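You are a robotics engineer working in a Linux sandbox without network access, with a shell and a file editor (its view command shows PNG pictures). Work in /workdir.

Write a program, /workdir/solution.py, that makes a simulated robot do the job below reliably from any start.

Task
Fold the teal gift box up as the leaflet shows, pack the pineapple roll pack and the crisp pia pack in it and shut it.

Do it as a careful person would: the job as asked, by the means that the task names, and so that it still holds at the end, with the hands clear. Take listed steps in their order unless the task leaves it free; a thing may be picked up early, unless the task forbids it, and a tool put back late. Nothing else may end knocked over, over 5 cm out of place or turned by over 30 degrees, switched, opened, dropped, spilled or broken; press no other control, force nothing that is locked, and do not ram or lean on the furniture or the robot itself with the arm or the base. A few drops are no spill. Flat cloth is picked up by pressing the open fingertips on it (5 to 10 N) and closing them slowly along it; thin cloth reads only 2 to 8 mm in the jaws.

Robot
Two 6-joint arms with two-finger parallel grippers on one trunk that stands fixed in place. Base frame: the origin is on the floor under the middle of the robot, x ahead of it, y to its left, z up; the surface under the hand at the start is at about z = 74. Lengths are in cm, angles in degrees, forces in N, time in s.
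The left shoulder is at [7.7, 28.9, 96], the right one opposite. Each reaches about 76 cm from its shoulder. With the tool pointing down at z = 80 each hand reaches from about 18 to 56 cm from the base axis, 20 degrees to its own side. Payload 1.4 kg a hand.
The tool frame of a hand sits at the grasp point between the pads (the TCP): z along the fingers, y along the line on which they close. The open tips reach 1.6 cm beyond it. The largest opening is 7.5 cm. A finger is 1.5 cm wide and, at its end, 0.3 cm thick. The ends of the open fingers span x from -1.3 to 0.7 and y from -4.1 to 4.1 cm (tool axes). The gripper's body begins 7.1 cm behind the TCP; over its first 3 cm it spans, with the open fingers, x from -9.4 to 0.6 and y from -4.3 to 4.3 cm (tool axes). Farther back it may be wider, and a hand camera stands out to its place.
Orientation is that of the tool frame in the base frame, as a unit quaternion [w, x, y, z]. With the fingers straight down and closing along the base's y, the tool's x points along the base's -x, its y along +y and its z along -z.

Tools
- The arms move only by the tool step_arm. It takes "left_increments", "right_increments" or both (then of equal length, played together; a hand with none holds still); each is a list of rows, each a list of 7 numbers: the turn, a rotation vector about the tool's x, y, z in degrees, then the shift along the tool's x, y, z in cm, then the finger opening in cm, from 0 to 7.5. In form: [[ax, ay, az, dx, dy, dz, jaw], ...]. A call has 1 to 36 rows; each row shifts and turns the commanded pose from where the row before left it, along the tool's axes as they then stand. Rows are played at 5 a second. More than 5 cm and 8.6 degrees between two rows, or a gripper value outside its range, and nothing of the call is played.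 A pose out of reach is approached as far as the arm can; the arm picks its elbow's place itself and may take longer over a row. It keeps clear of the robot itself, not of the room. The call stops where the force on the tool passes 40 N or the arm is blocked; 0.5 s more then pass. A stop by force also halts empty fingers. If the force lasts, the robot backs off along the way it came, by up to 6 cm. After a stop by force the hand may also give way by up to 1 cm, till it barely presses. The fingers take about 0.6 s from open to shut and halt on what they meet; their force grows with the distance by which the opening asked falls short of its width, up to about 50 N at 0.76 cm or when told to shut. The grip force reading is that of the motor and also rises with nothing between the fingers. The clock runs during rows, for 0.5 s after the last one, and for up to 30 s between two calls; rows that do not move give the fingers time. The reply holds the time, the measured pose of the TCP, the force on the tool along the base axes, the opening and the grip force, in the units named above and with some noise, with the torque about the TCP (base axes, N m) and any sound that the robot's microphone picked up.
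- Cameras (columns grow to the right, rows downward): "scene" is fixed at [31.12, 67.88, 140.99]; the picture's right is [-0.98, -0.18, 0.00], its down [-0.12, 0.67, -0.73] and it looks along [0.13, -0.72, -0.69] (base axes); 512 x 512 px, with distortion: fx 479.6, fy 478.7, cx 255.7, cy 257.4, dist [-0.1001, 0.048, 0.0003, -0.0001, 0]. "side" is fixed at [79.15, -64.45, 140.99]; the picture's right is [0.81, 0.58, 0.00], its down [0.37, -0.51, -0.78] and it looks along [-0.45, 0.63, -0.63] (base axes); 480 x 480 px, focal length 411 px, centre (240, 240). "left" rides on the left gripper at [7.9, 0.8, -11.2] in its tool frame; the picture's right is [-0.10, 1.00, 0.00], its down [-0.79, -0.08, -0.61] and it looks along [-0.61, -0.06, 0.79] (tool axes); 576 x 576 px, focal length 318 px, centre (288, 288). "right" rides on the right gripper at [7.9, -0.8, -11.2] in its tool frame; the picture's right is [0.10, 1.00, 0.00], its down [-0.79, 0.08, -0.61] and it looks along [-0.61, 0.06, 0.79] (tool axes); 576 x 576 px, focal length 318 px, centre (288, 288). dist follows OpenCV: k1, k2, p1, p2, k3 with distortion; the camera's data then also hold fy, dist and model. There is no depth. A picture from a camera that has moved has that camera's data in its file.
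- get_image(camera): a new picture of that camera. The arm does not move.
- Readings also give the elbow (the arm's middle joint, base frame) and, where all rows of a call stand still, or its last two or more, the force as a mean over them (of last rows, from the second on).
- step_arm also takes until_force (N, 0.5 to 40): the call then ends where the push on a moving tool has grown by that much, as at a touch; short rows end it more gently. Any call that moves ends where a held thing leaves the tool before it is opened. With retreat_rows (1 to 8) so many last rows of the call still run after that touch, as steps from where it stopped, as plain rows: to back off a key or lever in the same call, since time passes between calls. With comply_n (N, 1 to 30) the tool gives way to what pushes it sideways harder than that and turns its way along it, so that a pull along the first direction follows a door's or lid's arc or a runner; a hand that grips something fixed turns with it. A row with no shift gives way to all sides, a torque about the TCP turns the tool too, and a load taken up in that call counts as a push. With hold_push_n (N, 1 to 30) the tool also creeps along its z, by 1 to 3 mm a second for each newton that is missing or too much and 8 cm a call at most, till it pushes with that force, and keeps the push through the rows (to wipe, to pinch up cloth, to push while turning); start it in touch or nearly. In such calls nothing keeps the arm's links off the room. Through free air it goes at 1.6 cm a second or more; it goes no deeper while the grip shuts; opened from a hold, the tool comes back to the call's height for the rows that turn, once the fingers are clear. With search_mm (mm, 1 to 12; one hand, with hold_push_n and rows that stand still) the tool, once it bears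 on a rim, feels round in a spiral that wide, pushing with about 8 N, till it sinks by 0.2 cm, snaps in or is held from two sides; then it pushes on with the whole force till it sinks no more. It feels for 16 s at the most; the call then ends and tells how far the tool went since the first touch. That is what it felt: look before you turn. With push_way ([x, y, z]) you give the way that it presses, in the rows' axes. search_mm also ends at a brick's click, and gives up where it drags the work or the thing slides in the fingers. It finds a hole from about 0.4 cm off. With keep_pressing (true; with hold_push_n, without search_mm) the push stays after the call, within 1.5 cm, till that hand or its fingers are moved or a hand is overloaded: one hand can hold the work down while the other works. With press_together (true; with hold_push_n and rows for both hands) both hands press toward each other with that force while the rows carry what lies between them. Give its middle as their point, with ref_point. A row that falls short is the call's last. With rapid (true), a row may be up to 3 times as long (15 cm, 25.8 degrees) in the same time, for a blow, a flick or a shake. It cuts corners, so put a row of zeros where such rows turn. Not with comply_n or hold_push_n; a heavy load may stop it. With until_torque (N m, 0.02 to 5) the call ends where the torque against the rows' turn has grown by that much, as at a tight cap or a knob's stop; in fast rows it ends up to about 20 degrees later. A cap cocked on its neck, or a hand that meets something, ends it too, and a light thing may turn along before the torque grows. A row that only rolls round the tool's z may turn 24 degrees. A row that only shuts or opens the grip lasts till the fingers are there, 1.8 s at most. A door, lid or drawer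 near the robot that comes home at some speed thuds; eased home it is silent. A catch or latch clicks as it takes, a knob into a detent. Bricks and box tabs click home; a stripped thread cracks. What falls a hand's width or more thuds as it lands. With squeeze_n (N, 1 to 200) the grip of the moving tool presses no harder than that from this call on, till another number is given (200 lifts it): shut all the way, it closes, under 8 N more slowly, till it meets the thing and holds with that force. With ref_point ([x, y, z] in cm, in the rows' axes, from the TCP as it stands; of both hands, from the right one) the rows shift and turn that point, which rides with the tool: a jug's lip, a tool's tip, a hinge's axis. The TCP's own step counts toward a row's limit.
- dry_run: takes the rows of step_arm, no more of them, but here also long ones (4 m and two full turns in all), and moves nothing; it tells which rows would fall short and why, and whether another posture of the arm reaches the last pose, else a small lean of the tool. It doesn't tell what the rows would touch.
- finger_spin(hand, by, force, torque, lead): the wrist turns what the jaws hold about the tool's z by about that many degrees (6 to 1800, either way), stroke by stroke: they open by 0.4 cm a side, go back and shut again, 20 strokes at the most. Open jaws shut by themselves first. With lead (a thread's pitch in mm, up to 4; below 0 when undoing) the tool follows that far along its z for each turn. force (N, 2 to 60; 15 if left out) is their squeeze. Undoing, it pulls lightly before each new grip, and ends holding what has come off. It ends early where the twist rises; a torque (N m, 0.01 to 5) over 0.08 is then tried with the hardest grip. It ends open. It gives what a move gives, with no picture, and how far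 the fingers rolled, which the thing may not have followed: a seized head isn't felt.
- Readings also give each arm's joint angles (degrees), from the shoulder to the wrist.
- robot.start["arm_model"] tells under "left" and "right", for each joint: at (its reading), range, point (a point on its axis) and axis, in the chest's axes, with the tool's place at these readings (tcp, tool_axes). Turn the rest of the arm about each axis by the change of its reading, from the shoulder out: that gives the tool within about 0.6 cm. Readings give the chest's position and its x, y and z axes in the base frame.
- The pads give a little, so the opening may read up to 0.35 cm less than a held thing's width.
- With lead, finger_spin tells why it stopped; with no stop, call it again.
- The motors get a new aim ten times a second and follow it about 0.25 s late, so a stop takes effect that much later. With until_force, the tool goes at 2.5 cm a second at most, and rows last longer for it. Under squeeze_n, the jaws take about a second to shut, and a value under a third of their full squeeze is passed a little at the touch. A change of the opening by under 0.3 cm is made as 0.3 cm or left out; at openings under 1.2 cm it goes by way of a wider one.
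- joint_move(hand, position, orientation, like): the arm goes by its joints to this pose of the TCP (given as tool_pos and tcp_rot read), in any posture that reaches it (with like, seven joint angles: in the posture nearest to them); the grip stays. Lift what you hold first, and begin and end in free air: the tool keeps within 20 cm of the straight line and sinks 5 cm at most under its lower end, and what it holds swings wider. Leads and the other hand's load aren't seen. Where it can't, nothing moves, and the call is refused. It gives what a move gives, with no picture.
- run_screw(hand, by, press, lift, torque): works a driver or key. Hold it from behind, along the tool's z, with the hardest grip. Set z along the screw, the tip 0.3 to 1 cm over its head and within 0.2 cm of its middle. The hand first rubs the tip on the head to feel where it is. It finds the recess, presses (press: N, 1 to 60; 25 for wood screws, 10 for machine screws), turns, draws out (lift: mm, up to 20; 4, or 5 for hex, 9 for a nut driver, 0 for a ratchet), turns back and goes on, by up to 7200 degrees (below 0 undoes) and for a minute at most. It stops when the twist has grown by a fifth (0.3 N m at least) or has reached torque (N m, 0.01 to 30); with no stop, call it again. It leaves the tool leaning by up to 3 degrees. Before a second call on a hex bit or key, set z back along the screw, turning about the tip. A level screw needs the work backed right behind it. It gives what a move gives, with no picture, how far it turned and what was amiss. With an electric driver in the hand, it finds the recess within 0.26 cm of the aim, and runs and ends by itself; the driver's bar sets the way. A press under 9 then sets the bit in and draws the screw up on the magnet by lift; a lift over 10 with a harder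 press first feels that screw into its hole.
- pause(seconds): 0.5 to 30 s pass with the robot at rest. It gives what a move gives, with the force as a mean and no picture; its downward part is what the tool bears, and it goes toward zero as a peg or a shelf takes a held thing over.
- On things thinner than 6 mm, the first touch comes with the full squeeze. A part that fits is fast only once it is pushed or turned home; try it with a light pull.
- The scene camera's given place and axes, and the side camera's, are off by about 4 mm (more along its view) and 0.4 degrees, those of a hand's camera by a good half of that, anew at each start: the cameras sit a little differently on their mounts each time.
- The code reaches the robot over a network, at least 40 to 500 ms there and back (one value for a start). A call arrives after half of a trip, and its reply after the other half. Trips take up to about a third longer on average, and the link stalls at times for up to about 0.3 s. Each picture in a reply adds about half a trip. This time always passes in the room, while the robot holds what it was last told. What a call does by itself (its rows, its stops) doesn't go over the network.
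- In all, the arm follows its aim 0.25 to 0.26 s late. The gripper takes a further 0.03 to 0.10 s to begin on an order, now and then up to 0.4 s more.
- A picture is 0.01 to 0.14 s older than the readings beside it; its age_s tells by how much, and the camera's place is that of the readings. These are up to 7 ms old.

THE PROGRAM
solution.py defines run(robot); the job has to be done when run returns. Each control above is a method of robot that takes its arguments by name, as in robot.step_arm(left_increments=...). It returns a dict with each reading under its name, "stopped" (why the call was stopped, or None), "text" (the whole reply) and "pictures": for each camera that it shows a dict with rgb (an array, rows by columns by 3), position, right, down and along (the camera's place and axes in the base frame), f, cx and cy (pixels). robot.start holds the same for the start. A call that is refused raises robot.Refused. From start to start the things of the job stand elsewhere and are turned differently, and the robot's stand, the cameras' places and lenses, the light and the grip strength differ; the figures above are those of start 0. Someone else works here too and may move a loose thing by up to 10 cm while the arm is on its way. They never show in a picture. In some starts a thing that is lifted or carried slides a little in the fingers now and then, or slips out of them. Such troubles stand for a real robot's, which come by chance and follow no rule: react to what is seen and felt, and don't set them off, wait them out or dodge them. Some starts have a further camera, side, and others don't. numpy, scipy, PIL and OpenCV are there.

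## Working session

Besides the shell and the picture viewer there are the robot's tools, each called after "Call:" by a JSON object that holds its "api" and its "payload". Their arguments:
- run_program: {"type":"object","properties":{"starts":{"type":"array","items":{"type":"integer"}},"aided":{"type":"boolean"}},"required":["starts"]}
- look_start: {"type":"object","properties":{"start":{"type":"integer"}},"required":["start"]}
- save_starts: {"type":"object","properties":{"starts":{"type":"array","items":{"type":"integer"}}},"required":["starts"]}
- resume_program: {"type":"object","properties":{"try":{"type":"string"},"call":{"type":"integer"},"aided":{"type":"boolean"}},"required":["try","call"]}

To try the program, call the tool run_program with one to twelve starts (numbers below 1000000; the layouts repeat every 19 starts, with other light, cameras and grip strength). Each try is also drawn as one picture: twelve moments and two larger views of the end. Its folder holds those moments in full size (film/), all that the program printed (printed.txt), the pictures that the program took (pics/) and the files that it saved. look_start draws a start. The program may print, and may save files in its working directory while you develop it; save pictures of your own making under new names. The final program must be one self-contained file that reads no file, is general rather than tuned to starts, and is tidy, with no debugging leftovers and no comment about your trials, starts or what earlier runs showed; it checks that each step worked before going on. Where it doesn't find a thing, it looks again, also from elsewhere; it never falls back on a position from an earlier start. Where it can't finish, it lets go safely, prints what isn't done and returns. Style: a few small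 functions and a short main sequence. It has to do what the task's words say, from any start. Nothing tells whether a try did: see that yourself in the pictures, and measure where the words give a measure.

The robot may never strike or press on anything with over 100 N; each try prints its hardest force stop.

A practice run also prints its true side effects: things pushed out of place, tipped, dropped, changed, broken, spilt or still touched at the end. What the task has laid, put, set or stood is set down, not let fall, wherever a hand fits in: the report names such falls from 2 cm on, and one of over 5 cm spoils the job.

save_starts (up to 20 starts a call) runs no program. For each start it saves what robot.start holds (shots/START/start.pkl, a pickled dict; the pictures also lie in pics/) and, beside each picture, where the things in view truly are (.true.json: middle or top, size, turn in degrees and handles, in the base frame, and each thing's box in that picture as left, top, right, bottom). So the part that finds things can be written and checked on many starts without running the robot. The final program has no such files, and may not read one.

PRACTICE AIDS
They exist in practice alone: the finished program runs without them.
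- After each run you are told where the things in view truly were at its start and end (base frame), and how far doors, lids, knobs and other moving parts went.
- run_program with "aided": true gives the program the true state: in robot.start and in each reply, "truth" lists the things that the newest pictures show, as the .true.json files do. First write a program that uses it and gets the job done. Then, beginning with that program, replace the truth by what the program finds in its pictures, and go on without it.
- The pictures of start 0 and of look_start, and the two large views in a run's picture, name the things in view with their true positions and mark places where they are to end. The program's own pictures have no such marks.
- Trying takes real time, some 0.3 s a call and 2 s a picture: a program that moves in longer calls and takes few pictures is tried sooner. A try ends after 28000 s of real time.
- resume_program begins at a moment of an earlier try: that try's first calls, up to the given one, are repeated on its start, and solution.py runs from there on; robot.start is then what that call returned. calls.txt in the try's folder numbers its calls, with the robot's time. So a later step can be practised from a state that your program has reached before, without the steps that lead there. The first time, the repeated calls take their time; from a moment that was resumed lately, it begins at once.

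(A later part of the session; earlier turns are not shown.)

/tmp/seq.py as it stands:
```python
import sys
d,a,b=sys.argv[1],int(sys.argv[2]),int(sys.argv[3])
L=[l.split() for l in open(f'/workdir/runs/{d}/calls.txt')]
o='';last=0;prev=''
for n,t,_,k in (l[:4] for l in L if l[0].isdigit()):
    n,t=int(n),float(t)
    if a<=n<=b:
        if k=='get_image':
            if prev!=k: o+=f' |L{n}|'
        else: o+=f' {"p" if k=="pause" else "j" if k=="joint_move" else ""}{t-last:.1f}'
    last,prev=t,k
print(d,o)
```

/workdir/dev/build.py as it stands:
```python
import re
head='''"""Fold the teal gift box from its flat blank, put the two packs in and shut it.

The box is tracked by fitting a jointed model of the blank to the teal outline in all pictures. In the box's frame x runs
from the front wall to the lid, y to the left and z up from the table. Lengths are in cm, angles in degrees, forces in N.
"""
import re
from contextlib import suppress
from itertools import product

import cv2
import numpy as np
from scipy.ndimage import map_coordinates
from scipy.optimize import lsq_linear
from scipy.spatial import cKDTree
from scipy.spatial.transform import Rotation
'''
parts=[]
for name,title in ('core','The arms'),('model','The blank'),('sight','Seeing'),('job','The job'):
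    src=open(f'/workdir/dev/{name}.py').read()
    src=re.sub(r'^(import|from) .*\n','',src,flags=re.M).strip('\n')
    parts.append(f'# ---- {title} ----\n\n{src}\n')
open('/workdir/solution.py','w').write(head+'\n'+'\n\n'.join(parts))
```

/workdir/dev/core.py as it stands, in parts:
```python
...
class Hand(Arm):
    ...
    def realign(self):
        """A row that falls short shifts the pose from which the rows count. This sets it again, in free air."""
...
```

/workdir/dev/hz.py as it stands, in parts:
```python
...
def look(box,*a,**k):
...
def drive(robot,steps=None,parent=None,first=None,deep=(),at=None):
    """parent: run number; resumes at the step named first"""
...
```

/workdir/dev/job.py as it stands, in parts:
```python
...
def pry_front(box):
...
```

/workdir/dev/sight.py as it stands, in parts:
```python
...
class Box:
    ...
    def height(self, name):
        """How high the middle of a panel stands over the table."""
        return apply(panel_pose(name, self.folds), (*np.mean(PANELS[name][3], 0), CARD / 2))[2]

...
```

Call:
{"api": "resume_program", "payload": {"try": "172_start187", "call": 157}}

```text
start 187: the program crashed; ended at 222 s after 7 calls; force stops 0; side effects: none; picture: runs/178_start187/film.png
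truly, at the start (base frame, cm): teal gift box middle [29.3, 4.9, 74.1], turned -99.0 degrees; pineapple roll pack middle [49.7, 23.1, 74.9], turned 147.0 degrees; teal gift box inside top [29.7, 4.9, 74.3], turned -99.0 degrees; crisp pia pack middle [43.3, -23.2, 74.9], turned 15.0 degrees; teal gift box right wall top middle [27.1, -9.7, 74.1], turned to 0.0 degrees (shut 90.0, open 0.0); teal gift box right outer wall middle [27.6, -6.3, 74.1], turned to -0.0 degrees (shut 90.0, open 0.0); teal gift box right back ear middle [36.5, -6.9, 74.1], turned to 0.0 degrees (shut 90.0, open 0.0); teal gift box right inner wall middle [26.6, -13.0, 74.1], turned to 0.0 degrees (shut 90.0, open 0.0); teal gift box right lid wing middle [45.6, -7.1, 74.1], turned to 0.0 degrees (shut 90.0, open 0.0); teal gift box right front ear middle [19.0, -4.3, 74.1], turned to -0.0 degrees (shut 90.0, open 0.0); teal gift box back wall middle [38.2, 3.6, 74.1], turned to -0.0 degrees (shut 90.0, open 0.0); teal gift box lid middle [46.9, 2.3, 74.1], turned to -0.0 degrees (shut 90.0, open 0.0); teal gift box front wall middle [20.5, 6.3, 74.1], turned to 0.0 degrees (shut 90.0, open 0.0); teal gift box left back ear middle [39.6, 14.1, 74.1], turned to 0.0 degrees (shut 90.0, open 0.0); teal gift box tuck flap middle [55.2, 1.1, 74.1], turned to -0.0 degrees (shut 90.0, open 0.0); teal gift box left outer wall middle [31.0, 16.2, 74.1], turned to -0.0 degrees (shut 90.0, open 0.0)
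truly, at the end (base frame, cm): teal gift box middle [34.5, -0.8, 74.1], turned -90.0 degrees; pineapple roll pack middle [37.2, 39.7, 74.9], turned 180.0 degrees; teal gift box inside top [34.9, -0.8, 74.3], turned -90.0 degrees; crisp pia pack middle [37.5, -39.6, 74.9], turned 0.0 degrees; teal gift box front wall middle [25.6, -0.8, 74.2], turned to 0.1 degrees (shut 90.0, open 0.0); teal gift box right front ear middle [25.7, -11.4, 74.2], turned to 0.8 degrees (shut 90.0, open 0.0); teal gift box right outer wall middle [34.5, -12.2, 74.2], turned to 0.0 degrees (shut 90.0, open 0.0); teal gift box right wall top middle [34.5, -15.6, 74.2], turned to 0.0 degrees (shut 90.0, open 0.0); teal gift box left front ear middle [25.6, 9.8, 74.2], turned to 0.3 degrees (shut 90.0, open 0.0); teal gift box back wall middle [42.7, -0.8, 76.2], turned to 41.7 degrees (shut 90.0, open 0.0); teal gift box right inner wall middle [34.5, -18.9, 74.2], turned to 0.0 degrees (shut 90.0, open 0.0); teal gift box right back ear middle [42.6, -11.4, 76.1], turned to 0.0 degrees (shut 90.0, open 0.0); teal gift box left outer wall middle [34.4, 10.6, 74.2], turned to 0.0 degrees (shut 90.0, open 0.0); teal gift box left wall top middle [34.4, 14.0, 74.2], turned to -0.0 degrees (shut 90.0, open 0.0); teal gift box left back ear middle [42.5, 9.9, 76.1], turned to 0.1 degrees (shut 90.0, open 0.0); teal gift box lid middle [49.2, -0.7, 82.1], turned to 0.6 degrees (shut 90.0, open 0.0)
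truly, parts that move: teal gift box right wall top turns from 90 (shut) to 0 (open) degrees: 0 at the start, 0 to 0 on the way, 0 at the end; teal gift box right outer wall turns from 90 (shut) to 0 (open) degrees: -0 at the start, -0 to -0 on the way, 0 at the end; teal gift box right back ear turns from 90 (shut) to 0 (open) degrees: 0 at the start, 0 to 0 on the way, 0 at the end; teal gift box right inner wall turns from 90 (shut) to 0 (open) degrees: 0 at the start, 0 to 0 on the way, 0 at the end; teal gift box right lid wing turns from 90 (shut) to 0 (open) degrees: 0 at the start, 0 to 0 on the way, 0 at the end; teal gift box right front ear turns from 90 (shut) to 0 (open) degrees: -0 at the start, -0 to 0.8 on the way, 0.8 at the end; teal gift box back wall turns from 90 (shut) to 0 (open) degrees: -0 at the start, -0 to 41.7 on the way, 41.7 at the end; teal gift box lid turns from 90 (shut) to 0 (open) degrees: -0 at the start, -0 to 0.6 on the way, 0.6 at the end
Traceback (most recent call last):
  File "solution.py", line 12, in run
    def run(robot): hz.drive(robot,[probe],parent='173',at=155)
                    ~~~~~~~~^^^^^^^^^^^^^^^^^^^^^^^^^^^^^^^^^^^
  File "/workdir/dev/hz.py", line 83, in drive
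    try: f(box,*box.hands.values())
         ~^^^^^^^^^^^^^^^^^^^^^^^^^
  File "solution.py", line 11, in probe
    pry_front(box)
    ~~~~~~~~~^^^^^
  File "/workdir/dev/job.py", line 253, in pry_front
    pry(box, hand, 'front', (-11.85, 3.5 * hand.sign), -EX, -90 * hand.sign, 15, 38, 1.7)
    ~~~^^^^^^^^^^^^^^^^^^^^^^^^^^^^^^^^^^^^^^^^^^^^^^^^^^^^^^^^^^^^^^^^^^^^^^^^^^^^^^^^^^
  File "/workdir/dev/job.py", line 244, in pry
    insist(box, f'lift the {flap} flap', lambda: box.height(flap) > least, lever, hand, tries=6)
    ~~~~~~^^^^^^^^^^^^^^^^^^^^^^^^^^^^^^^^^^^^^^^^^^^^^^^^^^^^^^^^^^^^^^^^^^^^^^^^^^^^^^^^^^^^^^
  File "/workdir/dev/job.py", line 89, in insist
    action(box, *hands)
    ~~~~~~^^^^^^^^^^^^^
  File "/workdir/dev/job.py", line 232, in lever
    box.look()
    ~~~~~~~~^^
  File "solution.py", line 9, in lk
    r=look(*a,**k); print('front',round(box['front']),round(box.height('front'),2),round(box['x'],2),round(box['y'],2),round(box['yaw'],1)); return r
  File "/workdir/dev/hz.py", line 50, in look
    s=box.robot; s.ang={}; s.fresh=False; pickle.dump((dump(box),a,{n:(list(v) if n=='cameras' else v) for n,v in k.items()}),open(f'pre{s.n+1}.pkl','wb')); n=s.n+1; _look(box,*a,**k)
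                                                       ~~~~^^^^^
  File "/workdir/dev/hz.py", line 45, in dump
    b=pickle.dumps(box); box.views=keep[1]
AttributeError: Can't get local object 'probe.<locals>.lk'
```

```bash
cd /workdir && cat > solution.py <<'E'
import sys; sys.path.insert(0,'/workdir/dev')
import hz, job
from job import *
def probe(box,L,R):
    for H in L,R: H.realign()
    box.look({'x':34.5,'y':-.5,'yaw':0,'back':40,'left wing':12,'lid':2})
    ins=job.insist
    def wrap(box,what,test,*a,**k):
        def t():
            print('front',round(box['front']),round(box.height('front'),2),round(box['x'],2),round(box['y'],2),round(box['yaw'],1)); return test()
        return ins(box,what,t,*a,**k)
    job.insist=wrap
    pry_front(box)
def run(robot): hz.drive(robot,[probe],parent='173',at=155)
E
```

```text
(no output)
```

Call:
{"api": "resume_program", "payload": {"try": "172_start187", "call": 157}}

```text
start 187: the program ran to its end; ended at 268 s after 41 calls; force stops 0; side effects: none; picture: runs/179_start187/film.png
truly, at the start (base frame, cm): teal gift box middle [29.3, 4.9, 74.1], turned -99.0 degrees; pineapple roll pack middle [49.7, 23.1, 74.9], turned 147.0 degrees; teal gift box inside top [29.7, 4.9, 74.3], turned -99.0 degrees; crisp pia pack middle [43.3, -23.2, 74.9], turned 15.0 degrees; teal gift box right wall top middle [27.1, -9.7, 74.1], turned to 0.0 degrees (shut 90.0, open 0.0); teal gift box right outer wall middle [27.6, -6.3, 74.1], turned to -0.0 degrees (shut 90.0, open 0.0); teal gift box right back ear middle [36.5, -6.9, 74.1], turned to 0.0 degrees (shut 90.0, open 0.0); teal gift box right inner wall middle [26.6, -13.0, 74.1], turned to 0.0 degrees (shut 90.0, open 0.0); teal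 gift box right lid wing middle [45.6, -7.1, 74.1], turned to 0.0 degrees (shut 90.0, open 0.0); teal gift box right front ear middle [19.0, -4.3, 74.1], turned to -0.0 degrees (shut 90.0, open 0.0); teal gift box back wall middle [38.2, 3.6, 74.1], turned to -0.0 degrees (shut 90.0, open 0.0); teal gift box lid middle [46.9, 2.3, 74.1], turned to -0.0 degrees (shut 90.0, open 0.0); teal gift box front wall middle [20.5, 6.3, 74.1], turned to 0.0 degrees (shut 90.0, open 0.0); teal gift box left back ear middle [39.6, 14.1, 74.1], turned to 0.0 degrees (shut 90.0, open 0.0); teal gift box tuck flap middle [55.2, 1.1, 74.1], turned to -0.0 degrees (shut 90.0, open 0.0); teal gift box left outer wall middle [31.0, 16.2, 74.1], turned to -0.0 degrees (shut 90.0, open 0.0)
truly, at the end (base frame, cm): teal gift box middle [34.3, -0.8, 74.1], turned -90.0 degrees; pineapple roll pack middle [37.2, 39.7, 74.9], turned 180.0 degrees; teal gift box inside top [34.7, -0.8, 74.3], turned -90.0 degrees; crisp pia pack middle [37.5, -39.6, 74.9], turned 0.0 degrees; teal gift box right inner wall middle [34.3, -18.9, 74.2], turned to 0.0 degrees (shut 90.0, open 0.0); teal gift box left inner wall middle [34.3, 17.3, 74.2], turned to -0.0 degrees (shut 90.0, open 0.0); teal gift box right wall top middle [34.3, -15.6, 74.2], turned to 0.0 degrees (shut 90.0, open 0.0); teal gift box left wall top middle [34.3, 14.0, 74.2], turned to -0.0 degrees (shut 90.0, open 0.0); teal gift box right lid wing middle [49.2, -10.2, 82.1], turned to 0.0 degrees (shut 90.0, open 0.0); teal gift box right outer wall middle [34.3, -12.2, 74.2], turned to 0.0 degrees (shut 90.0, open 0.0); teal gift box left lid wing middle [48.8, 8.6, 82.5], turned to 13.5 degrees (shut 90.0, open 0.0); teal gift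 box right back ear middle [42.4, -11.4, 76.1], turned to 0.0 degrees (shut 90.0, open 0.0); teal gift box right front ear middle [25.8, -11.4, 75.4], turned to 0.8 degrees (shut 90.0, open 0.0); teal gift box left outer wall middle [34.3, 10.6, 74.2], turned to 0.0 degrees (shut 90.0, open 0.0); teal gift box left back ear middle [42.4, 9.8, 76.1], turned to 0.1 degrees (shut 90.0, open 0.0); teal gift box left front ear middle [25.8, 9.8, 75.4], turned to 0.3 degrees (shut 90.0, open 0.0)
truly, parts that move: teal gift box right wall top turns from 90 (shut) to 0 (open) degrees: 0 at the start, 0 to 0 on the way, 0 at the end; teal gift box right outer wall turns from 90 (shut) to 0 (open) degrees: -0 at the start, -0 to -0 on the way, 0 at the end; teal gift box right back ear turns from 90 (shut) to 0 (open) degrees: 0 at the start, 0 to 0 on the way, 0 at the end; teal gift box right inner wall turns from 90 (shut) to 0 (open) degrees: 0 at the start, 0 to 0 on the way, 0 at the end; teal gift box right lid wing turns from 90 (shut) to 0 (open) degrees: 0 at the start, 0 to 0 on the way, 0 at the end; teal gift box right front ear turns from 90 (shut) to 0 (open) degrees: -0 at the start, -0 to 0.8 on the way, 0.8 at the end; teal gift box back wall turns from 90 (shut) to 0 (open) degrees: -0 at the start, -0 to 41.7 on the way, 41.3 at the end; teal gift box lid turns from 90 (shut) to 0 (open) degrees: -0 at the start, -0 to 0.6 on the way, 0.5 at the end
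front 0 0.16 35.09 -0.76 0.2
front 13 1.19 34.87 -0.57 0.1
front 24 1.98 34.84 -0.53 0.1
```

```bash
cd /workdir && python3 /tmp/seq.py 179_start187 0 400 | cut -c1-170 | tail -60; sed -n 78,95p dev/job.py
```

```text
179_start187  3.8 |L2| 3.6 |L11| 4.1 |L14| 3.8 |L17| 4.3 |L20| 5.0 |L23| 4.2 |L26| 3.6 |L29| 3.6 1.1 1.1 |L44| 1.8 1.3 1.3 1.5 1.3 1.2 1.6 1.1 1.3 1.5 1.3 1.3 1.5 2.3 1.7
            hand.move(pose, jaw=min(hand.width + 1.5, OPEN), rest=3)
    with suppress(Trouble):
        withdraw(hand)


def insist(box, task, done, action, *hands, tries=4):
    """Repeat an action of these hands until the pictures show that it has worked."""
    for _ in range(tries):
        if done():
            return
        try:
            action(box, *hands)
        except Trouble as trouble:
            print(f'Trouble while trying to {task}: {trouble}')
            for hand in hands:
                back_off(hand)
            box.look({name: max(angle, -5) for name, angle in box.folds.items() if abs(angle) > 8}, loose=1.5)
    if not done():
```

```bash
cd /workdir && cut -c1-220 runs/179_start187/log.txt | tail -50
```

```text
== probe after call 154 t=0
#157 probe:6 [35.1 -0.8  0.2] d q0.88 B=40 LW=15
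  161 221.7 wrap>lever:231 R at [-8.9 -3.3  7.3] err [-0.1  0.2  0.1] w 7.29/0.1 F [-2. -4.  0.] gap 0.8
#162 wrap>lever:232 [35.  -0.6  0.3] d q0.92 B=41 LW=15
  166 224.9 wrap>lever:233 R at [-9.  -3.5  1.3] err [-0.2  0.  -0.1] w 7.29/0.1 F [1. 0. 1.] gap 0.7
  167 226.0 wrap>lever:234 R at [-8.4 -3.   1.6] err [0.4 0.5 0.2] w 7.29/0.0 F [-2. -2.  0.] gap 0.4
  168 227.1 wrap>lever:234 R at [-9.  -3.8  1.2] err [-0.2 -0.3 -0.2] w 7.29/0.0 F [-0.  1.  1.] gap 1.1
  169 228.2 wrap>lever:234 R at [-8.9 -3.5  1.5] err [-0.1 -0.   0.1] w 7.29/0.1 F [-1. -2.  1.] gap 0.3
  170 230.9 wrap>lever:235 R at [-9.4 -4.3 -0.2] err [-0.6 -0.8 -0.4] w 7.25/0.1 F [-9.  1. 29.] gap 6.6
  171 233.0 wrap>lever:236 R at [-9.  -4.1  0.1] err [-0.6 -0.6 -0.3] w 6.77/4.7 F [-6. -0. 27.] gap 6.1
  172 238.5 wrap>lever:237 R at [-5.6 -4.1  0.2] err [ 2.1 -0.6 -2.1] w 1.04/0.0 F [ 1. -1. 18.] gap 5.3
  173 241.4 wrap>lever:240 R at [-8.5 -3.3  9.6] err [0.1 0.2 0.1] w 7.47/0.1 F [ 3.  2. -0.] gap 0.2
#174 wrap>lever:241 [34.9 -0.6  0.1] d q0.91 F=13 B=41 LW=16
  178 245.2 wrap>lever:231 R at [-8.8 -3.5  7. ] err [-0.  0. -0.] w 7.47/0.0 F [ 3.  3. -1.] gap 0.4
#179 wrap>lever:232 [34.8 -0.5  0.1] d q0.92 F=13 B=41 LW=16
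  183 248.3 wrap>lever:233 R at [-9.  -3.6  1.3] err [-0.2 -0.1  0. ] w 7.47/0.0 F [ 1. -1.  2.] gap 0.7
  184 249.5 wrap>lever:234 R at [-8.5 -3.3  1.4] err [0.3 0.2 0.1] w 7.47/0.0 F [-2. -2.  1.] gap 0.7
  185 250.6 wrap>lever:234 R at [-9.  -3.7  1.2] err [-0.2 -0.2 -0.1] w 7.47/0.0 F [ 0. -0.  1.] gap 1.3
  186 251.7 wrap>lever:234 R at [-8.6 -3.5  1.3] err [ 0.2 -0.  -0. ] w 7.47/0.1 F [-2. -2.  1.] gap 0.8
  187 254.4 wrap>lever:235 R at [-9.2 -4.3 -0.2] err [-0.4 -0.8 -0.3] w 7.40/0.1 F [-9.  2. 31.] gap 6.9
  188 256.5 wrap>lever:236 R at [-8.9 -4.1  0. ] err [-0.4 -0.6 -0.3] w 6.81/2.8 F [-6.  2. 27.] gap 6.4
  189 260.0 wrap>lever:237 R at [-7.2 -4.2  1.7] err [ 0.5 -0.7 -0.6] w 6.29/4.5 F [-5. -1. 24.] gap 7.2
  190 263.0 wrap>lever:240 R at [-8.5 -3.3  9.6] err [0.1 0.2 0. ] w 7.51/0.1 F [ 4.  2. -0.] gap 0.3
#191 wrap>lever:241 [34.8 -0.5  0.1] d q0.91 F=24 B=41 LW=16
  195 267.8 pry>withdraw:59 R at [ -0.9 -24.7  23.1] err [-0.  -0.2  0.1] w 7.51/0.2 F [ 1.  1. -2.] gap 0.9
== end after call 195 t=267.8
```

```bash
cd /workdir && dev/py dev/build.py && cp solution.py dev/merged_180.py && cp dev/job.py dev/job_180.py && diff dev/merged_172.py solution.py; python3 -m pyflakes solution.py 2>/dev/null; wc solution.py; head -20 solution.py
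```

```text
937c937,939
<         hand.move(at(7, -1.5), jaw=OPEN, squeeze=200, rest=3)
---
>         """Fingers that shut far have slid over the edge: the next try sets the outer one deeper."""
>         nonlocal lean
>         hand.move(at(7, lean), jaw=OPEN, squeeze=200, rest=3)
939c941
<         hand.move(at(5, -1.5), at(1.2, -1.5))
---
>         hand.move(at(5, lean), at(1.2, lean))
941,942c943,944
<         hand.move(at(.1, -1.5), at(0, -1.5), push=[-3 * EZ, -25 * EZ], step=.5)
<         hand.move(at(0, 1.5, 6.8), push=-25 * EZ, jaw=0, swing=.5, squeeze=4)
---
>         hand.move(at(.1, lean), at(0, lean), push=[-3 * EZ, -25 * EZ], step=.5)
>         hand.move(at(0, lean + 3, 6.8), push=-25 * EZ, jaw=0, swing=.5, squeeze=4)
943a946,947
>         if hand.width < 3.5:
>             lean = max(lean - 2, -6)
946a951
>     lean = -1.5
 1472  8735 69922 solution.py
"""Fold the teal gift box from its flat blank, put the two packs in and shut it.

The box is tracked by fitting a jointed model of the blank to the teal outline in all pictures. In the box's frame x runs
from the front wall to the lid, y to the left and z up from the table. Lengths are in cm, angles in degrees, forces in N.
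"""
import re
from contextlib import suppress
from itertools import product

import cv2
import numpy as np
from scipy.ndimage import map_coordinates
from scipy.optimize import lsq_linear
from scipy.spatial import cKDTree
from scipy.spatial.transform import Rotation

# ---- The arms ----

TABLE = 74.0
JOINTS = [0, 1, 3, 4, 5, 6]
```

Call:
{"api": "run_program", "payload": {"starts": [187,195,197,198,199,200,201,202,203,204,205,206]}}

```text
start 187: the program ran to its end; ended at 1098 s after 685 calls; force stops 0; side effects: none; picture: runs/180_start187/film.png
truly, at the start (base frame, cm): teal gift box middle [29.3, 4.9, 74.1], turned -99.0 degrees; pineapple roll pack middle [49.7, 23.1, 74.9], turned 147.0 degrees; teal gift box inside top [29.7, 4.9, 74.3], turned -99.0 degrees; crisp pia pack middle [43.3, -23.2, 74.9], turned 15.0 degrees; teal gift box right wall top middle [27.1, -9.7, 74.1], turned to 0.0 degrees (shut 90.0, open 0.0); teal gift box right outer wall middle [27.6, -6.3, 74.1], turned to -0.0 degrees (shut 90.0, open 0.0); teal gift box right back ear middle [36.5, -6.9, 74.1], turned to 0.0 degrees (shut 90.0, open 0.0); teal gift box right inner wall middle [26.6, -13.0, 74.1], turned to 0.0 degrees (shut 90.0, open 0.0); teal gift box right lid wing middle [45.6, -7.1, 74.1], turned to 0.0 degrees (shut 90.0, open 0.0); teal gift box right front ear middle [19.0, -4.3, 74.1], turned to -0.0 degrees (shut 90.0, open 0.0); teal gift box back wall middle [38.2, 3.6, 74.1], turned to -0.0 degrees (shut 90.0, open 0.0); teal gift box lid middle [46.9, 2.3, 74.1], turned to -0.0 degrees (shut 90.0, open 0.0); teal gift box front wall middle [20.5, 6.3, 74.1], turned to 0.0 degrees (shut 90.0, open 0.0); teal gift box left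 back ear middle [39.6, 14.1, 74.1], turned to 0.0 degrees (shut 90.0, open 0.0); teal gift box tuck flap middle [55.2, 1.1, 74.1], turned to -0.0 degrees (shut 90.0, open 0.0); teal gift box left outer wall middle [31.0, 16.2, 74.1], turned to -0.0 degrees (shut 90.0, open 0.0)
truly, at the end (base frame, cm): teal gift box right wall top middle [42.8, -8.6, 80.2], turned to 91.6 degrees (shut 90.0, open 0.0); teal gift box left wall top middle [42.4, 7.4, 80.3], turned to 87.6 degrees (shut 90.0, open 0.0); teal gift box right outer wall middle [42.8, -9.0, 77.2], turned to 89.6 degrees (shut 90.0, open 0.0); teal gift box right lid wing middle [42.8, -7.6, 77.8], turned to 94.2 degrees (shut 90.0, open 0.0); teal gift box right inner wall middle [42.8, -8.2, 77.2], turned to 87.7 degrees (shut 90.0, open 0.0); teal gift box left outer wall middle [42.4, 7.7, 77.2], turned to 89.6 degrees (shut 90.0, open 0.0); teal gift box left lid wing middle [42.4, 6.5, 77.8], turned to 92.5 degrees (shut 90.0, open 0.0); teal gift box left inner wall middle [42.4, 7.0, 77.3], turned to 91.7 degrees (shut 90.0, open 0.0); teal gift box lid middle [42.6, -0.6, 80.0], turned to 91.0 degrees (shut 90.0, open 0.0); teal gift box front wall middle [36.7, -0.8, 77.2], turned to 89.2 degrees (shut 90.0, open 0.0); teal gift box back wall middle [48.4, -0.4, 77.2], turned to 91.2 degrees (shut 90.0, open 0.0); gift box leaflet middle [69.8, 16.4, 87.3], turned -85.0 degrees
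truly, parts that move: teal gift box right wall top turns from 90 (shut) to 0 (open) degrees: 0 at the start, 0 to 99 on the way, 91.6 at the end; teal gift box right outer wall turns from 90 (shut) to 0 (open) degrees: -0 at the start, -0.1 to 90.4 on the way, 89.6 at the end; teal gift box right back ear turns from 90 (shut) to 0 (open) degrees: 0 at the start, -23.2 to 156.9 on the way, 89.6 at the end; teal gift box right inner wall turns from 90 (shut) to 0 (open) degrees: 0 at the start, 0 to 106.1 on the way, 87.7 at the end; teal gift box right lid wing turns from 90 (shut) to 0 (open) degrees: 0 at the start, -4.6 to 172 on the way, 94.2 at the end; teal gift box right front ear turns from 90 (shut) to 0 (open) degrees: -0 at the start, -27.2 to 157.3 on the way, 89.5 at the end; teal gift box back wall turns from 90 (shut) to 0 (open) degrees: -0 at the start, -0 to 146.9 on the way, 91.2 at the end; teal gift box lid turns from 90 (shut) to 0 (open) degrees: -0 at the start, -2.4 to 91.1 on the way, 91 at the end
The box is folded, packed and shut.

start 195: the program ran to its end; ended at 1199 s after 760 calls; force stops 0; side effects: none; picture: runs/180_start195/film.png
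truly, at the start (base frame, cm): teal gift box middle [31.3, 11.2, 74.1], turned -72.0 degrees; pineapple roll pack middle [36.8, 38.0, 74.9], turned 74.0 degrees; teal gift box inside top [31.7, 11.4, 74.3], turned -72.0 degrees; crisp pia pack middle [31.4, -27.5, 74.9], turned -92.0 degrees; teal gift box left back ear middle [36.4, 24.1, 74.1], turned to 0.0 degrees (shut 90.0, open 0.0); teal gift box left lid wing middle [45.3, 25.8, 74.1], turned to 0.0 degrees (shut 90.0, open 0.0); teal gift box left outer wall middle [27.8, 22.1, 74.1], turned to -0.0 degrees (shut 90.0, open 0.0); teal gift box left wall top middle [26.7, 25.3, 74.1], turned to 0.0 degrees (shut 90.0, open 0.0); teal gift box back wall middle [39.9, 14.1, 74.1], turned to -0.0 degrees (shut 90.0, open 0.0); teal gift box left inner wall middle [25.7, 28.4, 74.1], turned to 0.0 degrees (shut 90.0, open 0.0); teal gift box lid middle [48.2, 16.8, 74.1], turned to -0.0 degrees (shut 90.0, open 0.0); teal gift box tuck flap middle [56.2, 19.5, 74.1], turned to -0.0 degrees (shut 90.0, open 0.0); teal gift box left front ear middle [19.6, 18.5, 74.1], turned to -0.0 degrees (shut 90.0, open 0.0); teal gift box right lid wing middle [51.3, 7.9, 74.1], turned to 0.0 degrees (shut 90.0, open 0.0); teal gift box right back ear middle [43.1, 3.9, 74.1], turned to 0.0 degrees (shut 90.0, open 0.0); teal gift box front wall middle [22.9, 8.4, 74.1], turned to 0.0 degrees (shut 90.0, open 0.0)
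truly, at the end (base frame, cm): teal gift box right wall top middle [42.6, -9.2, 80.3], turned to 81.2 degrees (shut 90.0, open 0.0); teal gift box left wall top middle [42.4, 6.9, 80.3], turned to 87.5 degrees (shut 90.0, open 0.0); teal gift box right outer wall middle [42.6, -9.5, 77.2], turned to 89.6 degrees (shut 90.0, open 0.0); teal gift box right inner wall middle [42.5, -8.8, 77.4], turned to 98.1 degrees (shut 90.0, open 0.0); teal gift box right lid wing middle [42.6, -8.2, 77.8], turned to 94.8 degrees (shut 90.0, open 0.0); teal gift box left outer wall middle [42.4, 7.2, 77.2], turned to 89.5 degrees (shut 90.0, open 0.0); teal gift box left inner wall middle [42.4, 6.5, 77.3], turned to 91.8 degrees (shut 90.0, open 0.0); teal gift box left lid wing middle [42.4, 5.9, 77.8], turned to 93.4 degrees (shut 90.0, open 0.0); teal gift box lid middle [42.5, -1.1, 80.0], turned to 91.0 degrees (shut 90.0, open 0.0); teal gift box front wall middle [36.5, -1.2, 77.2], turned to 89.2 degrees (shut 90.0, open 0.0); teal gift box back wall middle [48.3, -1.1, 77.2], turned to 91.2 degrees (shut 90.0, open 0.0)
truly, parts that move: teal gift box left back ear turns from 90 (shut) to 0 (open) degrees: 0 at the start, -24.3 to 157.7 on the way, 89.5 at the end; teal gift box left lid wing turns from 90 (shut) to 0 (open) degrees: 0 at the start, 0 to 172 on the way, 93.4 at the end; teal gift box left outer wall turns from 90 (shut) to 0 (open) degrees: -0 at the start, -0.1 to 90.4 on the way, 89.5 at the end; teal gift box left wall top turns from 90 (shut) to 0 (open) degrees: 0 at the start, 0 to 97.8 on the way, 87.5 at the end; teal gift box back wall turns from 90 (shut) to 0 (open) degrees: -0 at the start, -0 to 146.4 on the way, 91.2 at the end; teal gift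 box left inner wall turns from 90 (shut) to 0 (open) degrees: 0 at the start, 0 to 110 on the way, 91.8 at the end; teal gift box lid turns from 90 (shut) to 0 (open) degrees: -0 at the start, -2.7 to 91.1 on the way, 91 at the end; teal gift box tuck flap turns from 90 (shut) to 0 (open) degrees: -0 at the start, -2.4 to 130.3 on the way, 88.6 at the end
The box is folded, packed and shut.

start 197: the program ran to its end; ended at 1081 s after 719 calls; force stops 0; side effects: none; picture: runs/180_start197/film.png
truly, at the start (base frame, cm): teal gift box middle [48.2, 6.4, 74.1], turned -158.0 degrees; pineapple roll pack middle [41.9, 35.2, 74.9], turned -12.0 degrees; teal gift box inside top [48.4, 6.1, 74.3], turned -158.0 degrees; crisp pia pack middle [41.4, -30.1, 74.9], turned 67.0 degrees; teal gift box right inner wall middle [31.5, -0.5, 74.1], turned to 0.0 degrees (shut 90.0, open 0.0); teal gift box right wall top middle [34.5, 0.8, 74.1], turned to 0.0 degrees (shut 90.0, open 0.0); teal gift box right back ear middle [41.8, -5.8, 74.1], turned to 0.0 degrees (shut 90.0, open 0.0); teal gift box right outer wall middle [37.7, 2.1, 74.1], turned to -0.0 degrees (shut 90.0, open 0.0); teal gift box right lid wing middle [46.3, -13.7, 74.1], turned to 0.0 degrees (shut 90.0, open 0.0); teal gift box right front ear middle [35.1, 10.6, 74.1], turned to -0.0 degrees (shut 90.0, open 0.0); teal gift box back wall middle [51.6, -1.9, 74.1], turned to -0.0 degrees (shut 90.0, open 0.0); teal gift box lid middle [55.0, -10.0, 74.1], turned to -0.0 degrees (shut 90.0, open 0.0); teal gift box front wall middle [44.8, 14.7, 74.1], turned to 0.0 degrees (shut 90.0, open 0.0); teal gift box tuck flap middle [58.2, -17.8, 74.1], turned to -0.0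 degrees (shut 90.0, open 0.0); teal gift box left back ear middle [61.4, 2.3, 74.1], turned to 0.0 degrees (shut 90.0, open 0.0); teal gift box left lid wing middle [63.7, -6.5, 74.1], turned to 0.0 degrees (shut 90.0, open 0.0)
truly, at the end (base frame, cm): teal gift box left wall top middle [43.7, 7.8, 80.3], turned to 83.7 degrees (shut 90.0, open 0.0); teal gift box right wall top middle [44.0, -8.2, 80.3], turned to 83.7 degrees (shut 90.0, open 0.0); teal gift box left outer wall middle [43.7, 8.2, 77.2], turned to 89.6 degrees (shut 90.0, open 0.0); teal gift box right outer wall middle [44.0, -8.5, 77.2], turned to 89.6 degrees (shut 90.0, open 0.0); teal gift box left inner wall middle [43.7, 7.5, 77.3], turned to 95.6 degrees (shut 90.0, open 0.0); teal gift box right inner wall middle [44.0, -7.8, 77.3], turned to 95.6 degrees (shut 90.0, open 0.0); teal gift box lid middle [43.9, -0.2, 80.0], turned to 91.0 degrees (shut 90.0, open 0.0); teal gift box front wall middle [37.9, -0.3, 77.2], turned to 89.2 degrees (shut 90.0, open 0.0); teal gift box back wall middle [49.7, -0.1, 77.2], turned to 91.2 degrees (shut 90.0, open 0.0)
truly, parts that move: teal gift box right inner wall turns from 90 (shut) to 0 (open) degrees: 0 at the start, 0 to 108.3 on the way, 95.6 at the end; teal gift box right wall top turns from 90 (shut) to 0 (open) degrees: 0 at the start, 0 to 98.4 on the way, 83.7 at the end; teal gift box right back ear turns from 90 (shut) to 0 (open) degrees: 0 at the start, -22.2 to 157.7 on the way, 89.5 at the end; teal gift box right outer wall turns from 90 (shut) to 0 (open) degrees: -0 at the start, -0.1 to 90.4 on the way, 89.6 at the end; teal gift box right lid wing turns from 90 (shut) to 0 (open) degrees: 0 at the start, -5.3 to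 172 on the way, 92.6 at the end; teal gift box right front ear turns from 90 (shut) to 0 (open) degrees: -0 at the start, -26.8 to 151.4 on the way, 89.5 at the end; teal gift box back wall turns from 90 (shut) to 0 (open) degrees: -0 at the start, -0 to 146.1 on the way, 91.2 at the end; teal gift box lid turns from 90 (shut) to 0 (open) degrees: -0 at the start, -1.7 to 91.1 on the way, 91 at the end
The box is folded, packed and shut.

start 198: the program ran to its end; ended at 1111 s after 723 calls; force stops 0; side effects: none; picture: runs/180_start198/film.png
truly, at the start (base frame, cm): teal gift box middle [27.5, -6.9, 74.1], turned -68.0 degrees; pineapple roll pack middle [29.7, 28.3, 74.9], turned -104.0 degrees; teal gift box inside top [27.9, -6.8, 74.3], turned -68.0 degrees; crisp pia pack middle [49.8, -31.3, 74.9], turned -146.0 degrees; teal gift box left back ear middle [31.7, 6.2, 74.1], turned to 0.0 degrees (shut 90.0, open 0.0); teal gift box left lid wing middle [40.5, 8.6, 74.1], turned to 0.0 degrees (shut 90.0, open 0.0); teal gift box left wall top middle [22.0, 6.8, 74.1], turned to 0.0 degrees (shut 90.0, open 0.0); teal gift box left outer wall middle [23.2, 3.7, 74.1], turned to -0.0 degrees (shut 90.0, open 0.0); teal gift box left inner wall middle [20.7, 9.9, 74.1], turned to 0.0 degrees (shut 90.0, open 0.0); teal gift box back wall middle [35.8, -3.5, 74.1], turned to -0.0 degrees (shut 90.0, open 0.0); teal gift box lid middle [44.0, -0.2, 74.1], turned to -0.0 degrees (shut 90.0, open 0.0); teal gift box left front ear middle [15.4, -0.4, 74.1], turned to -0.0 degrees (shut 90.0, open 0.0); teal gift box tuck flap middle [51.8, 2.9, 74.1], turned to -0.0 degrees (shut 90.0, open 0.0); teal gift box front wall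 middle [19.3, -10.3, 74.1], turned to 0.0 degrees (shut 90.0, open 0.0); teal gift box right lid wing middle [47.6, -8.9, 74.1], turned to 0.0 degrees (shut 90.0, open 0.0); teal gift box right back ear middle [39.7, -13.4, 74.1], turned to 0.0 degrees (shut 90.0, open 0.0)
truly, at the end (base frame, cm): teal gift box left wall top middle [43.0, 7.8, 80.3], turned to 88.9 degrees (shut 90.0, open 0.0); teal gift box right wall top middle [44.1, -8.2, 80.3], turned to 87.7 degrees (shut 90.0, open 0.0); teal gift box left outer wall middle [43.0, 8.1, 77.2], turned to 89.5 degrees (shut 90.0, open 0.0); teal gift box right outer wall middle [44.1, -8.5, 77.2], turned to 89.6 degrees (shut 90.0, open 0.0); teal gift box left inner wall middle [43.0, 7.4, 77.3], turned to 90.4 degrees (shut 90.0, open 0.0); teal gift box left lid wing middle [43.1, 6.9, 77.8], turned to 93.1 degrees (shut 90.0, open 0.0); teal gift box right lid wing middle [44.0, -7.3, 77.8], turned to 92.0 degrees (shut 90.0, open 0.0); teal gift box right inner wall middle [44.1, -7.8, 77.3], turned to 91.6 degrees (shut 90.0, open 0.0); teal gift box lid middle [43.6, -0.2, 80.0], turned to 91.0 degrees (shut 90.0, open 0.0); teal gift box front wall middle [37.6, -0.6, 77.2], turned to 89.2 degrees (shut 90.0, open 0.0); teal gift box back wall middle [49.4, 0.2, 77.2], turned to 91.2 degrees (shut 90.0, open 0.0); gift box leaflet middle [70.8, -7.3, 87.3], turned -89.0 degrees
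truly, parts that move: teal gift box left back ear turns from 90 (shut) to 0 (open) degrees: 0 at the start, -25.3 to 155.5 on the way, 89.5 at the end; teal gift box left lid wing turns from 90 (shut) to 0 (open) degrees: 0 at the start, 0 to 172 on the way, 93.1 at the end; teal gift box left wall top turns from 90 (shut) to 0 (open) degrees: 0 at the start, 0 to 98.7 on the way, 88.9 at the end; teal gift box left outer wall turns from 90 (shut) to 0 (open) degrees: -0 at the start, -0.1 to 90.4 on the way, 89.5 at the end; teal gift box left inner wall turns from 90 (shut) to 0 (open) degrees: 0 at the start, 0 to 100.8 on the way, 90.4 at the end; teal gift box back wall turns from 90 (shut) to 0 (open) degrees: -0 at the start, -0 to 146.7 on the way, 91.2 at the end; teal gift box lid turns from 90 (shut) to 0 (open) degrees: -0 at the start, -2.9 to 91.1 on the way, 91 at the end; teal gift box left front ear turns from 90 (shut) to 0 (open) degrees: -0 at the start, -25.8 to 157.7 on the way, 89.5 at the end
The box is folded, packed and shut.

start 199: the program ran to its end; ended at 1081 s after 736 calls; force stops 0; side effects: none; picture: runs/180_start199/film.png
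truly, at the start (base frame, cm): teal gift box middle [33.3, 14.0, 74.1], turned -105.0 degrees; pineapple roll pack middle [38.6, 42.9, 74.9], turned -148.0 degrees; teal gift box inside top [33.7, 13.8, 74.3], turned -105.0 degrees; crisp pia pack middle [37.7, -31.3, 74.9], turned 93.0 degrees; teal gift box right inner wall middle [28.6, -3.5, 74.1], turned to 0.0 degrees (shut 90.0, open 0.0); teal gift box right wall top middle [29.5, -0.3, 74.1], turned to 0.0 degrees (shut 90.0, open 0.0); teal gift box right outer wall middle [30.3, 2.9, 74.1], turned to -0.0 degrees (shut 90.0, open 0.0); teal gift box left front ear middle [27.6, 26.5, 74.1], turned to -0.0 degrees (shut 90.0, open 0.0); teal gift box right front ear middle [22.0, 6.0, 74.1], turned to -0.0 degrees (shut 90.0, open 0.0); teal gift box right back ear middle [39.1, 1.4, 74.1], turned to 0.0 degrees (shut 90.0, open 0.0); teal gift box left outer wall middle [36.3, 25.0, 74.1], turned to -0.0 degrees (shut 90.0, open 0.0); teal gift box left wall top middle [37.2, 28.2, 74.1], turned to 0.0 degrees (shut 90.0, open 0.0); teal gift box left inner wall middle [38.0, 31.4, 74.1], turned to 0.0 degrees (shut 90.0, open 0.0); teal gift box front wall middle [24.7, 16.3, 74.1], turned to 0.0 degrees (shut 90.0, open 0.0); teal gift box left back ear middle [44.6, 21.9, 74.1], turned to 0.0 degrees (shut 90.0, open 0.0); teal gift box right lid wing middle [48.1, 0.2, 74.1], turned to 0.0 degrees (shut 90.0, open 0.0)
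truly, at the end (base frame, cm): teal gift box right wall top middle [42.7, -8.9, 80.3], turned to 87.5 degrees (shut 90.0, open 0.0); teal gift box left wall top middle [42.1, 7.1, 80.3], turned to 81.2 degrees (shut 90.0, open 0.0); teal gift box right outer wall middle [42.7, -9.2, 77.2], turned to 89.5 degrees (shut 90.0, open 0.0); teal gift box left outer wall middle [42.1, 7.5, 77.2], turned to 89.6 degrees (shut 90.0, open 0.0); teal gift box right lid wing middle [42.7, -8.0, 77.8], turned to 92.1 degrees (shut 90.0, open 0.0); teal gift box right inner wall middle [42.7, -8.5, 77.3], turned to 91.8 degrees (shut 90.0, open 0.0); teal gift box left inner wall middle [42.1, 6.7, 77.4], turned to 98.0 degrees (shut 90.0, open 0.0); teal gift box lid middle [42.4, -0.9, 80.0], turned to 91.0 degrees (shut 90.0, open 0.0); teal gift box front wall middle [36.4, -1.1, 77.2], turned to 89.2 degrees (shut 90.0, open 0.0); teal gift box back wall middle [48.2, -0.7, 77.2], turned to 91.2 degrees (shut 90.0, open 0.0)
truly, parts that move: teal gift box right inner wall turns from 90 (shut) to 0 (open) degrees: 0 at the start, 0 to 109.2 on the way, 91.8 at the end; teal gift box right wall top turns from 90 (shut) to 0 (open) degrees: 0 at the start, 0 to 98.3 on the way, 87.5 at the end; teal gift box right outer wall turns from 90 (shut) to 0 (open) degrees: -0 at the start, -0.1 to 90.4 on the way, 89.5 at the end; teal gift box left front ear turns from 90 (shut) to 0 (open) degrees: -0 at the start, -23.4 to 156.2 on the way, 89.5 at the end; teal gift box right front ear turns from 90 (shut) to 0 (open) degrees: -0 at the start, -26.2 to 153.1 on the way, 89.5 at the end; teal gift box right back ear turns from 90 (shut) to 0 (open) degrees: 0 at the start, -23.4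 to 156.4 on the way, 89.5 at the end; teal gift box left outer wall turns from 90 (shut) to 0 (open) degrees: -0 at the start, -0.1 to 90.4 on the way, 89.6 at the end; teal gift box left wall top turns from 90 (shut) to 0 (open) degrees: 0 at the start, 0 to 98.5 on the way, 81.2 at the end
The box is folded, packed and shut.

start 200: the program ran to its end; ended at 1246 s after 748 calls; force stops 1, the hardest at 40 N; side effects: none; picture: runs/180_start200/film.png
truly, at the start (base frame, cm): teal gift box middle [32.6, 8.4, 74.1], turned -96.0 degrees; pineapple roll pack middle [23.6, 42.4, 74.9], turned 67.0 degrees; teal gift box inside top [33.0, 8.3, 74.3], turned -96.0 degrees; crisp pia pack middle [40.2, -23.1, 74.9], turned -176.0 degrees; teal gift box left wall top middle [34.2, 23.1, 74.1], turned to 0.0 degrees (shut 90.0, open 0.0); teal gift box left outer wall middle [33.9, 19.7, 74.1], turned to -0.0 degrees (shut 90.0, open 0.0); teal gift box right outer wall middle [31.4, -3.0, 74.1], turned to -0.0 degrees (shut 90.0, open 0.0); teal gift box right wall top middle [31.0, -6.3, 74.1], turned to 0.0 degrees (shut 90.0, open 0.0); teal gift box left inner wall middle [34.6, 26.4, 74.1], turned to 0.0 degrees (shut 90.0, open 0.0); teal gift box right front ear middle [22.7, -1.2, 74.1], turned to -0.0 degrees (shut 90.0, open 0.0); teal gift box right inner wall middle [30.6, -9.6, 74.1], turned to 0.0 degrees (shut 90.0, open 0.0); teal gift box left front ear middle [25.0, 19.9, 74.1], turned to -0.0 degrees (shut 90.0, open 0.0); teal gift box left back ear middle [42.6, 17.9, 74.1], turned to 0.0 degrees (shut 90.0, open 0.0); teal gift box right back ear middle [40.2, -3.2, 74.1], turned to 0.0 degrees (shut 90.0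, open 0.0); teal gift box front wall middle [23.8, 9.3, 74.1], turned to 0.0 degrees (shut 90.0, open 0.0); teal gift box back wall middle [41.5, 7.4, 74.1], turned to -0.0 degrees (shut 90.0, open 0.0)
truly, at the end (base frame, cm): teal gift box left wall top middle [41.4, 8.0, 80.3], turned to 82.7 degrees (shut 90.0, open 0.0); teal gift box right wall top middle [43.4, -8.0, 80.3], turned to 85.7 degrees (shut 90.0, open 0.0); teal gift box left outer wall middle [41.4, 8.3, 77.2], turned to 89.6 degrees (shut 90.0, open 0.0); teal gift box left inner wall middle [41.5, 7.6, 77.3], turned to 96.6 degrees (shut 90.0, open 0.0); teal gift box right outer wall middle [43.5, -8.3, 77.2], turned to 89.6 degrees (shut 90.0, open 0.0); teal gift box right inner wall middle [43.4, -7.6, 77.3], turned to 93.6 degrees (shut 90.0, open 0.0); teal gift box right lid wing middle [43.3, -7.0, 77.8], turned to 94.1 degrees (shut 90.0, open 0.0); teal gift box lid middle [42.5, 0.0, 80.0], turned to 91.1 degrees (shut 90.0, open 0.0); teal gift box front wall middle [36.5, -0.7, 77.2], turned to 89.2 degrees (shut 90.0, open 0.0); teal gift box back wall middle [48.2, 0.7, 77.2], turned to 91.2 degrees (shut 90.0, open 0.0); gift box leaflet middle [71.9, 10.0, 87.3], turned -90.0 degrees
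truly, parts that move: teal gift box left wall top turns from 90 (shut) to 0 (open) degrees: 0 at the start, 0 to 97.4 on the way, 82.7 at the end; teal gift box left outer wall turns from 90 (shut) to 0 (open) degrees: -0 at the start, -0.1 to 90.4 on the way, 89.6 at the end; teal gift box right outer wall turns from 90 (shut) to 0 (open) degrees: -0 at the start, -0.1 to 90.4 on the way, 89.6 at the end; teal gift box right wall top turns from 90 (shut) to 0 (open) degrees: 0 at the start, 0 to 98.5 on the way, 85.7 at the end; teal gift box left inner wall turns from 90 (shut) to 0 (open) degrees: 0 at the start, 0 to 110.6 on the way, 96.6 at the end; teal gift box right front ear turns from 90 (shut) to 0 (open) degrees: -0 at the start, -27 to 151.6 on the way, 89.5 at the end; teal gift box right inner wall turns from 90 (shut) to 0 (open) degrees: 0 at the start, 0 to 106.2 on the way, 93.6 at the end; teal gift box left front ear turns from 90 (shut) to 0 (open) degrees: -0 at the start, -26.1 to 153.7 on the way, 89.5 at the end
Trouble while trying to lift the front flap: stopped in row 2 (right hand): the force on the tool passed its limit at 40 N (the readings are from after the stop); the commanded pose is now the measured one
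The box is folded, packed and shut.

start 201: the program ran to its end; ended at 1470 s after 955 calls; force stops 0; side effects: none; picture: runs/180_start201/film.png
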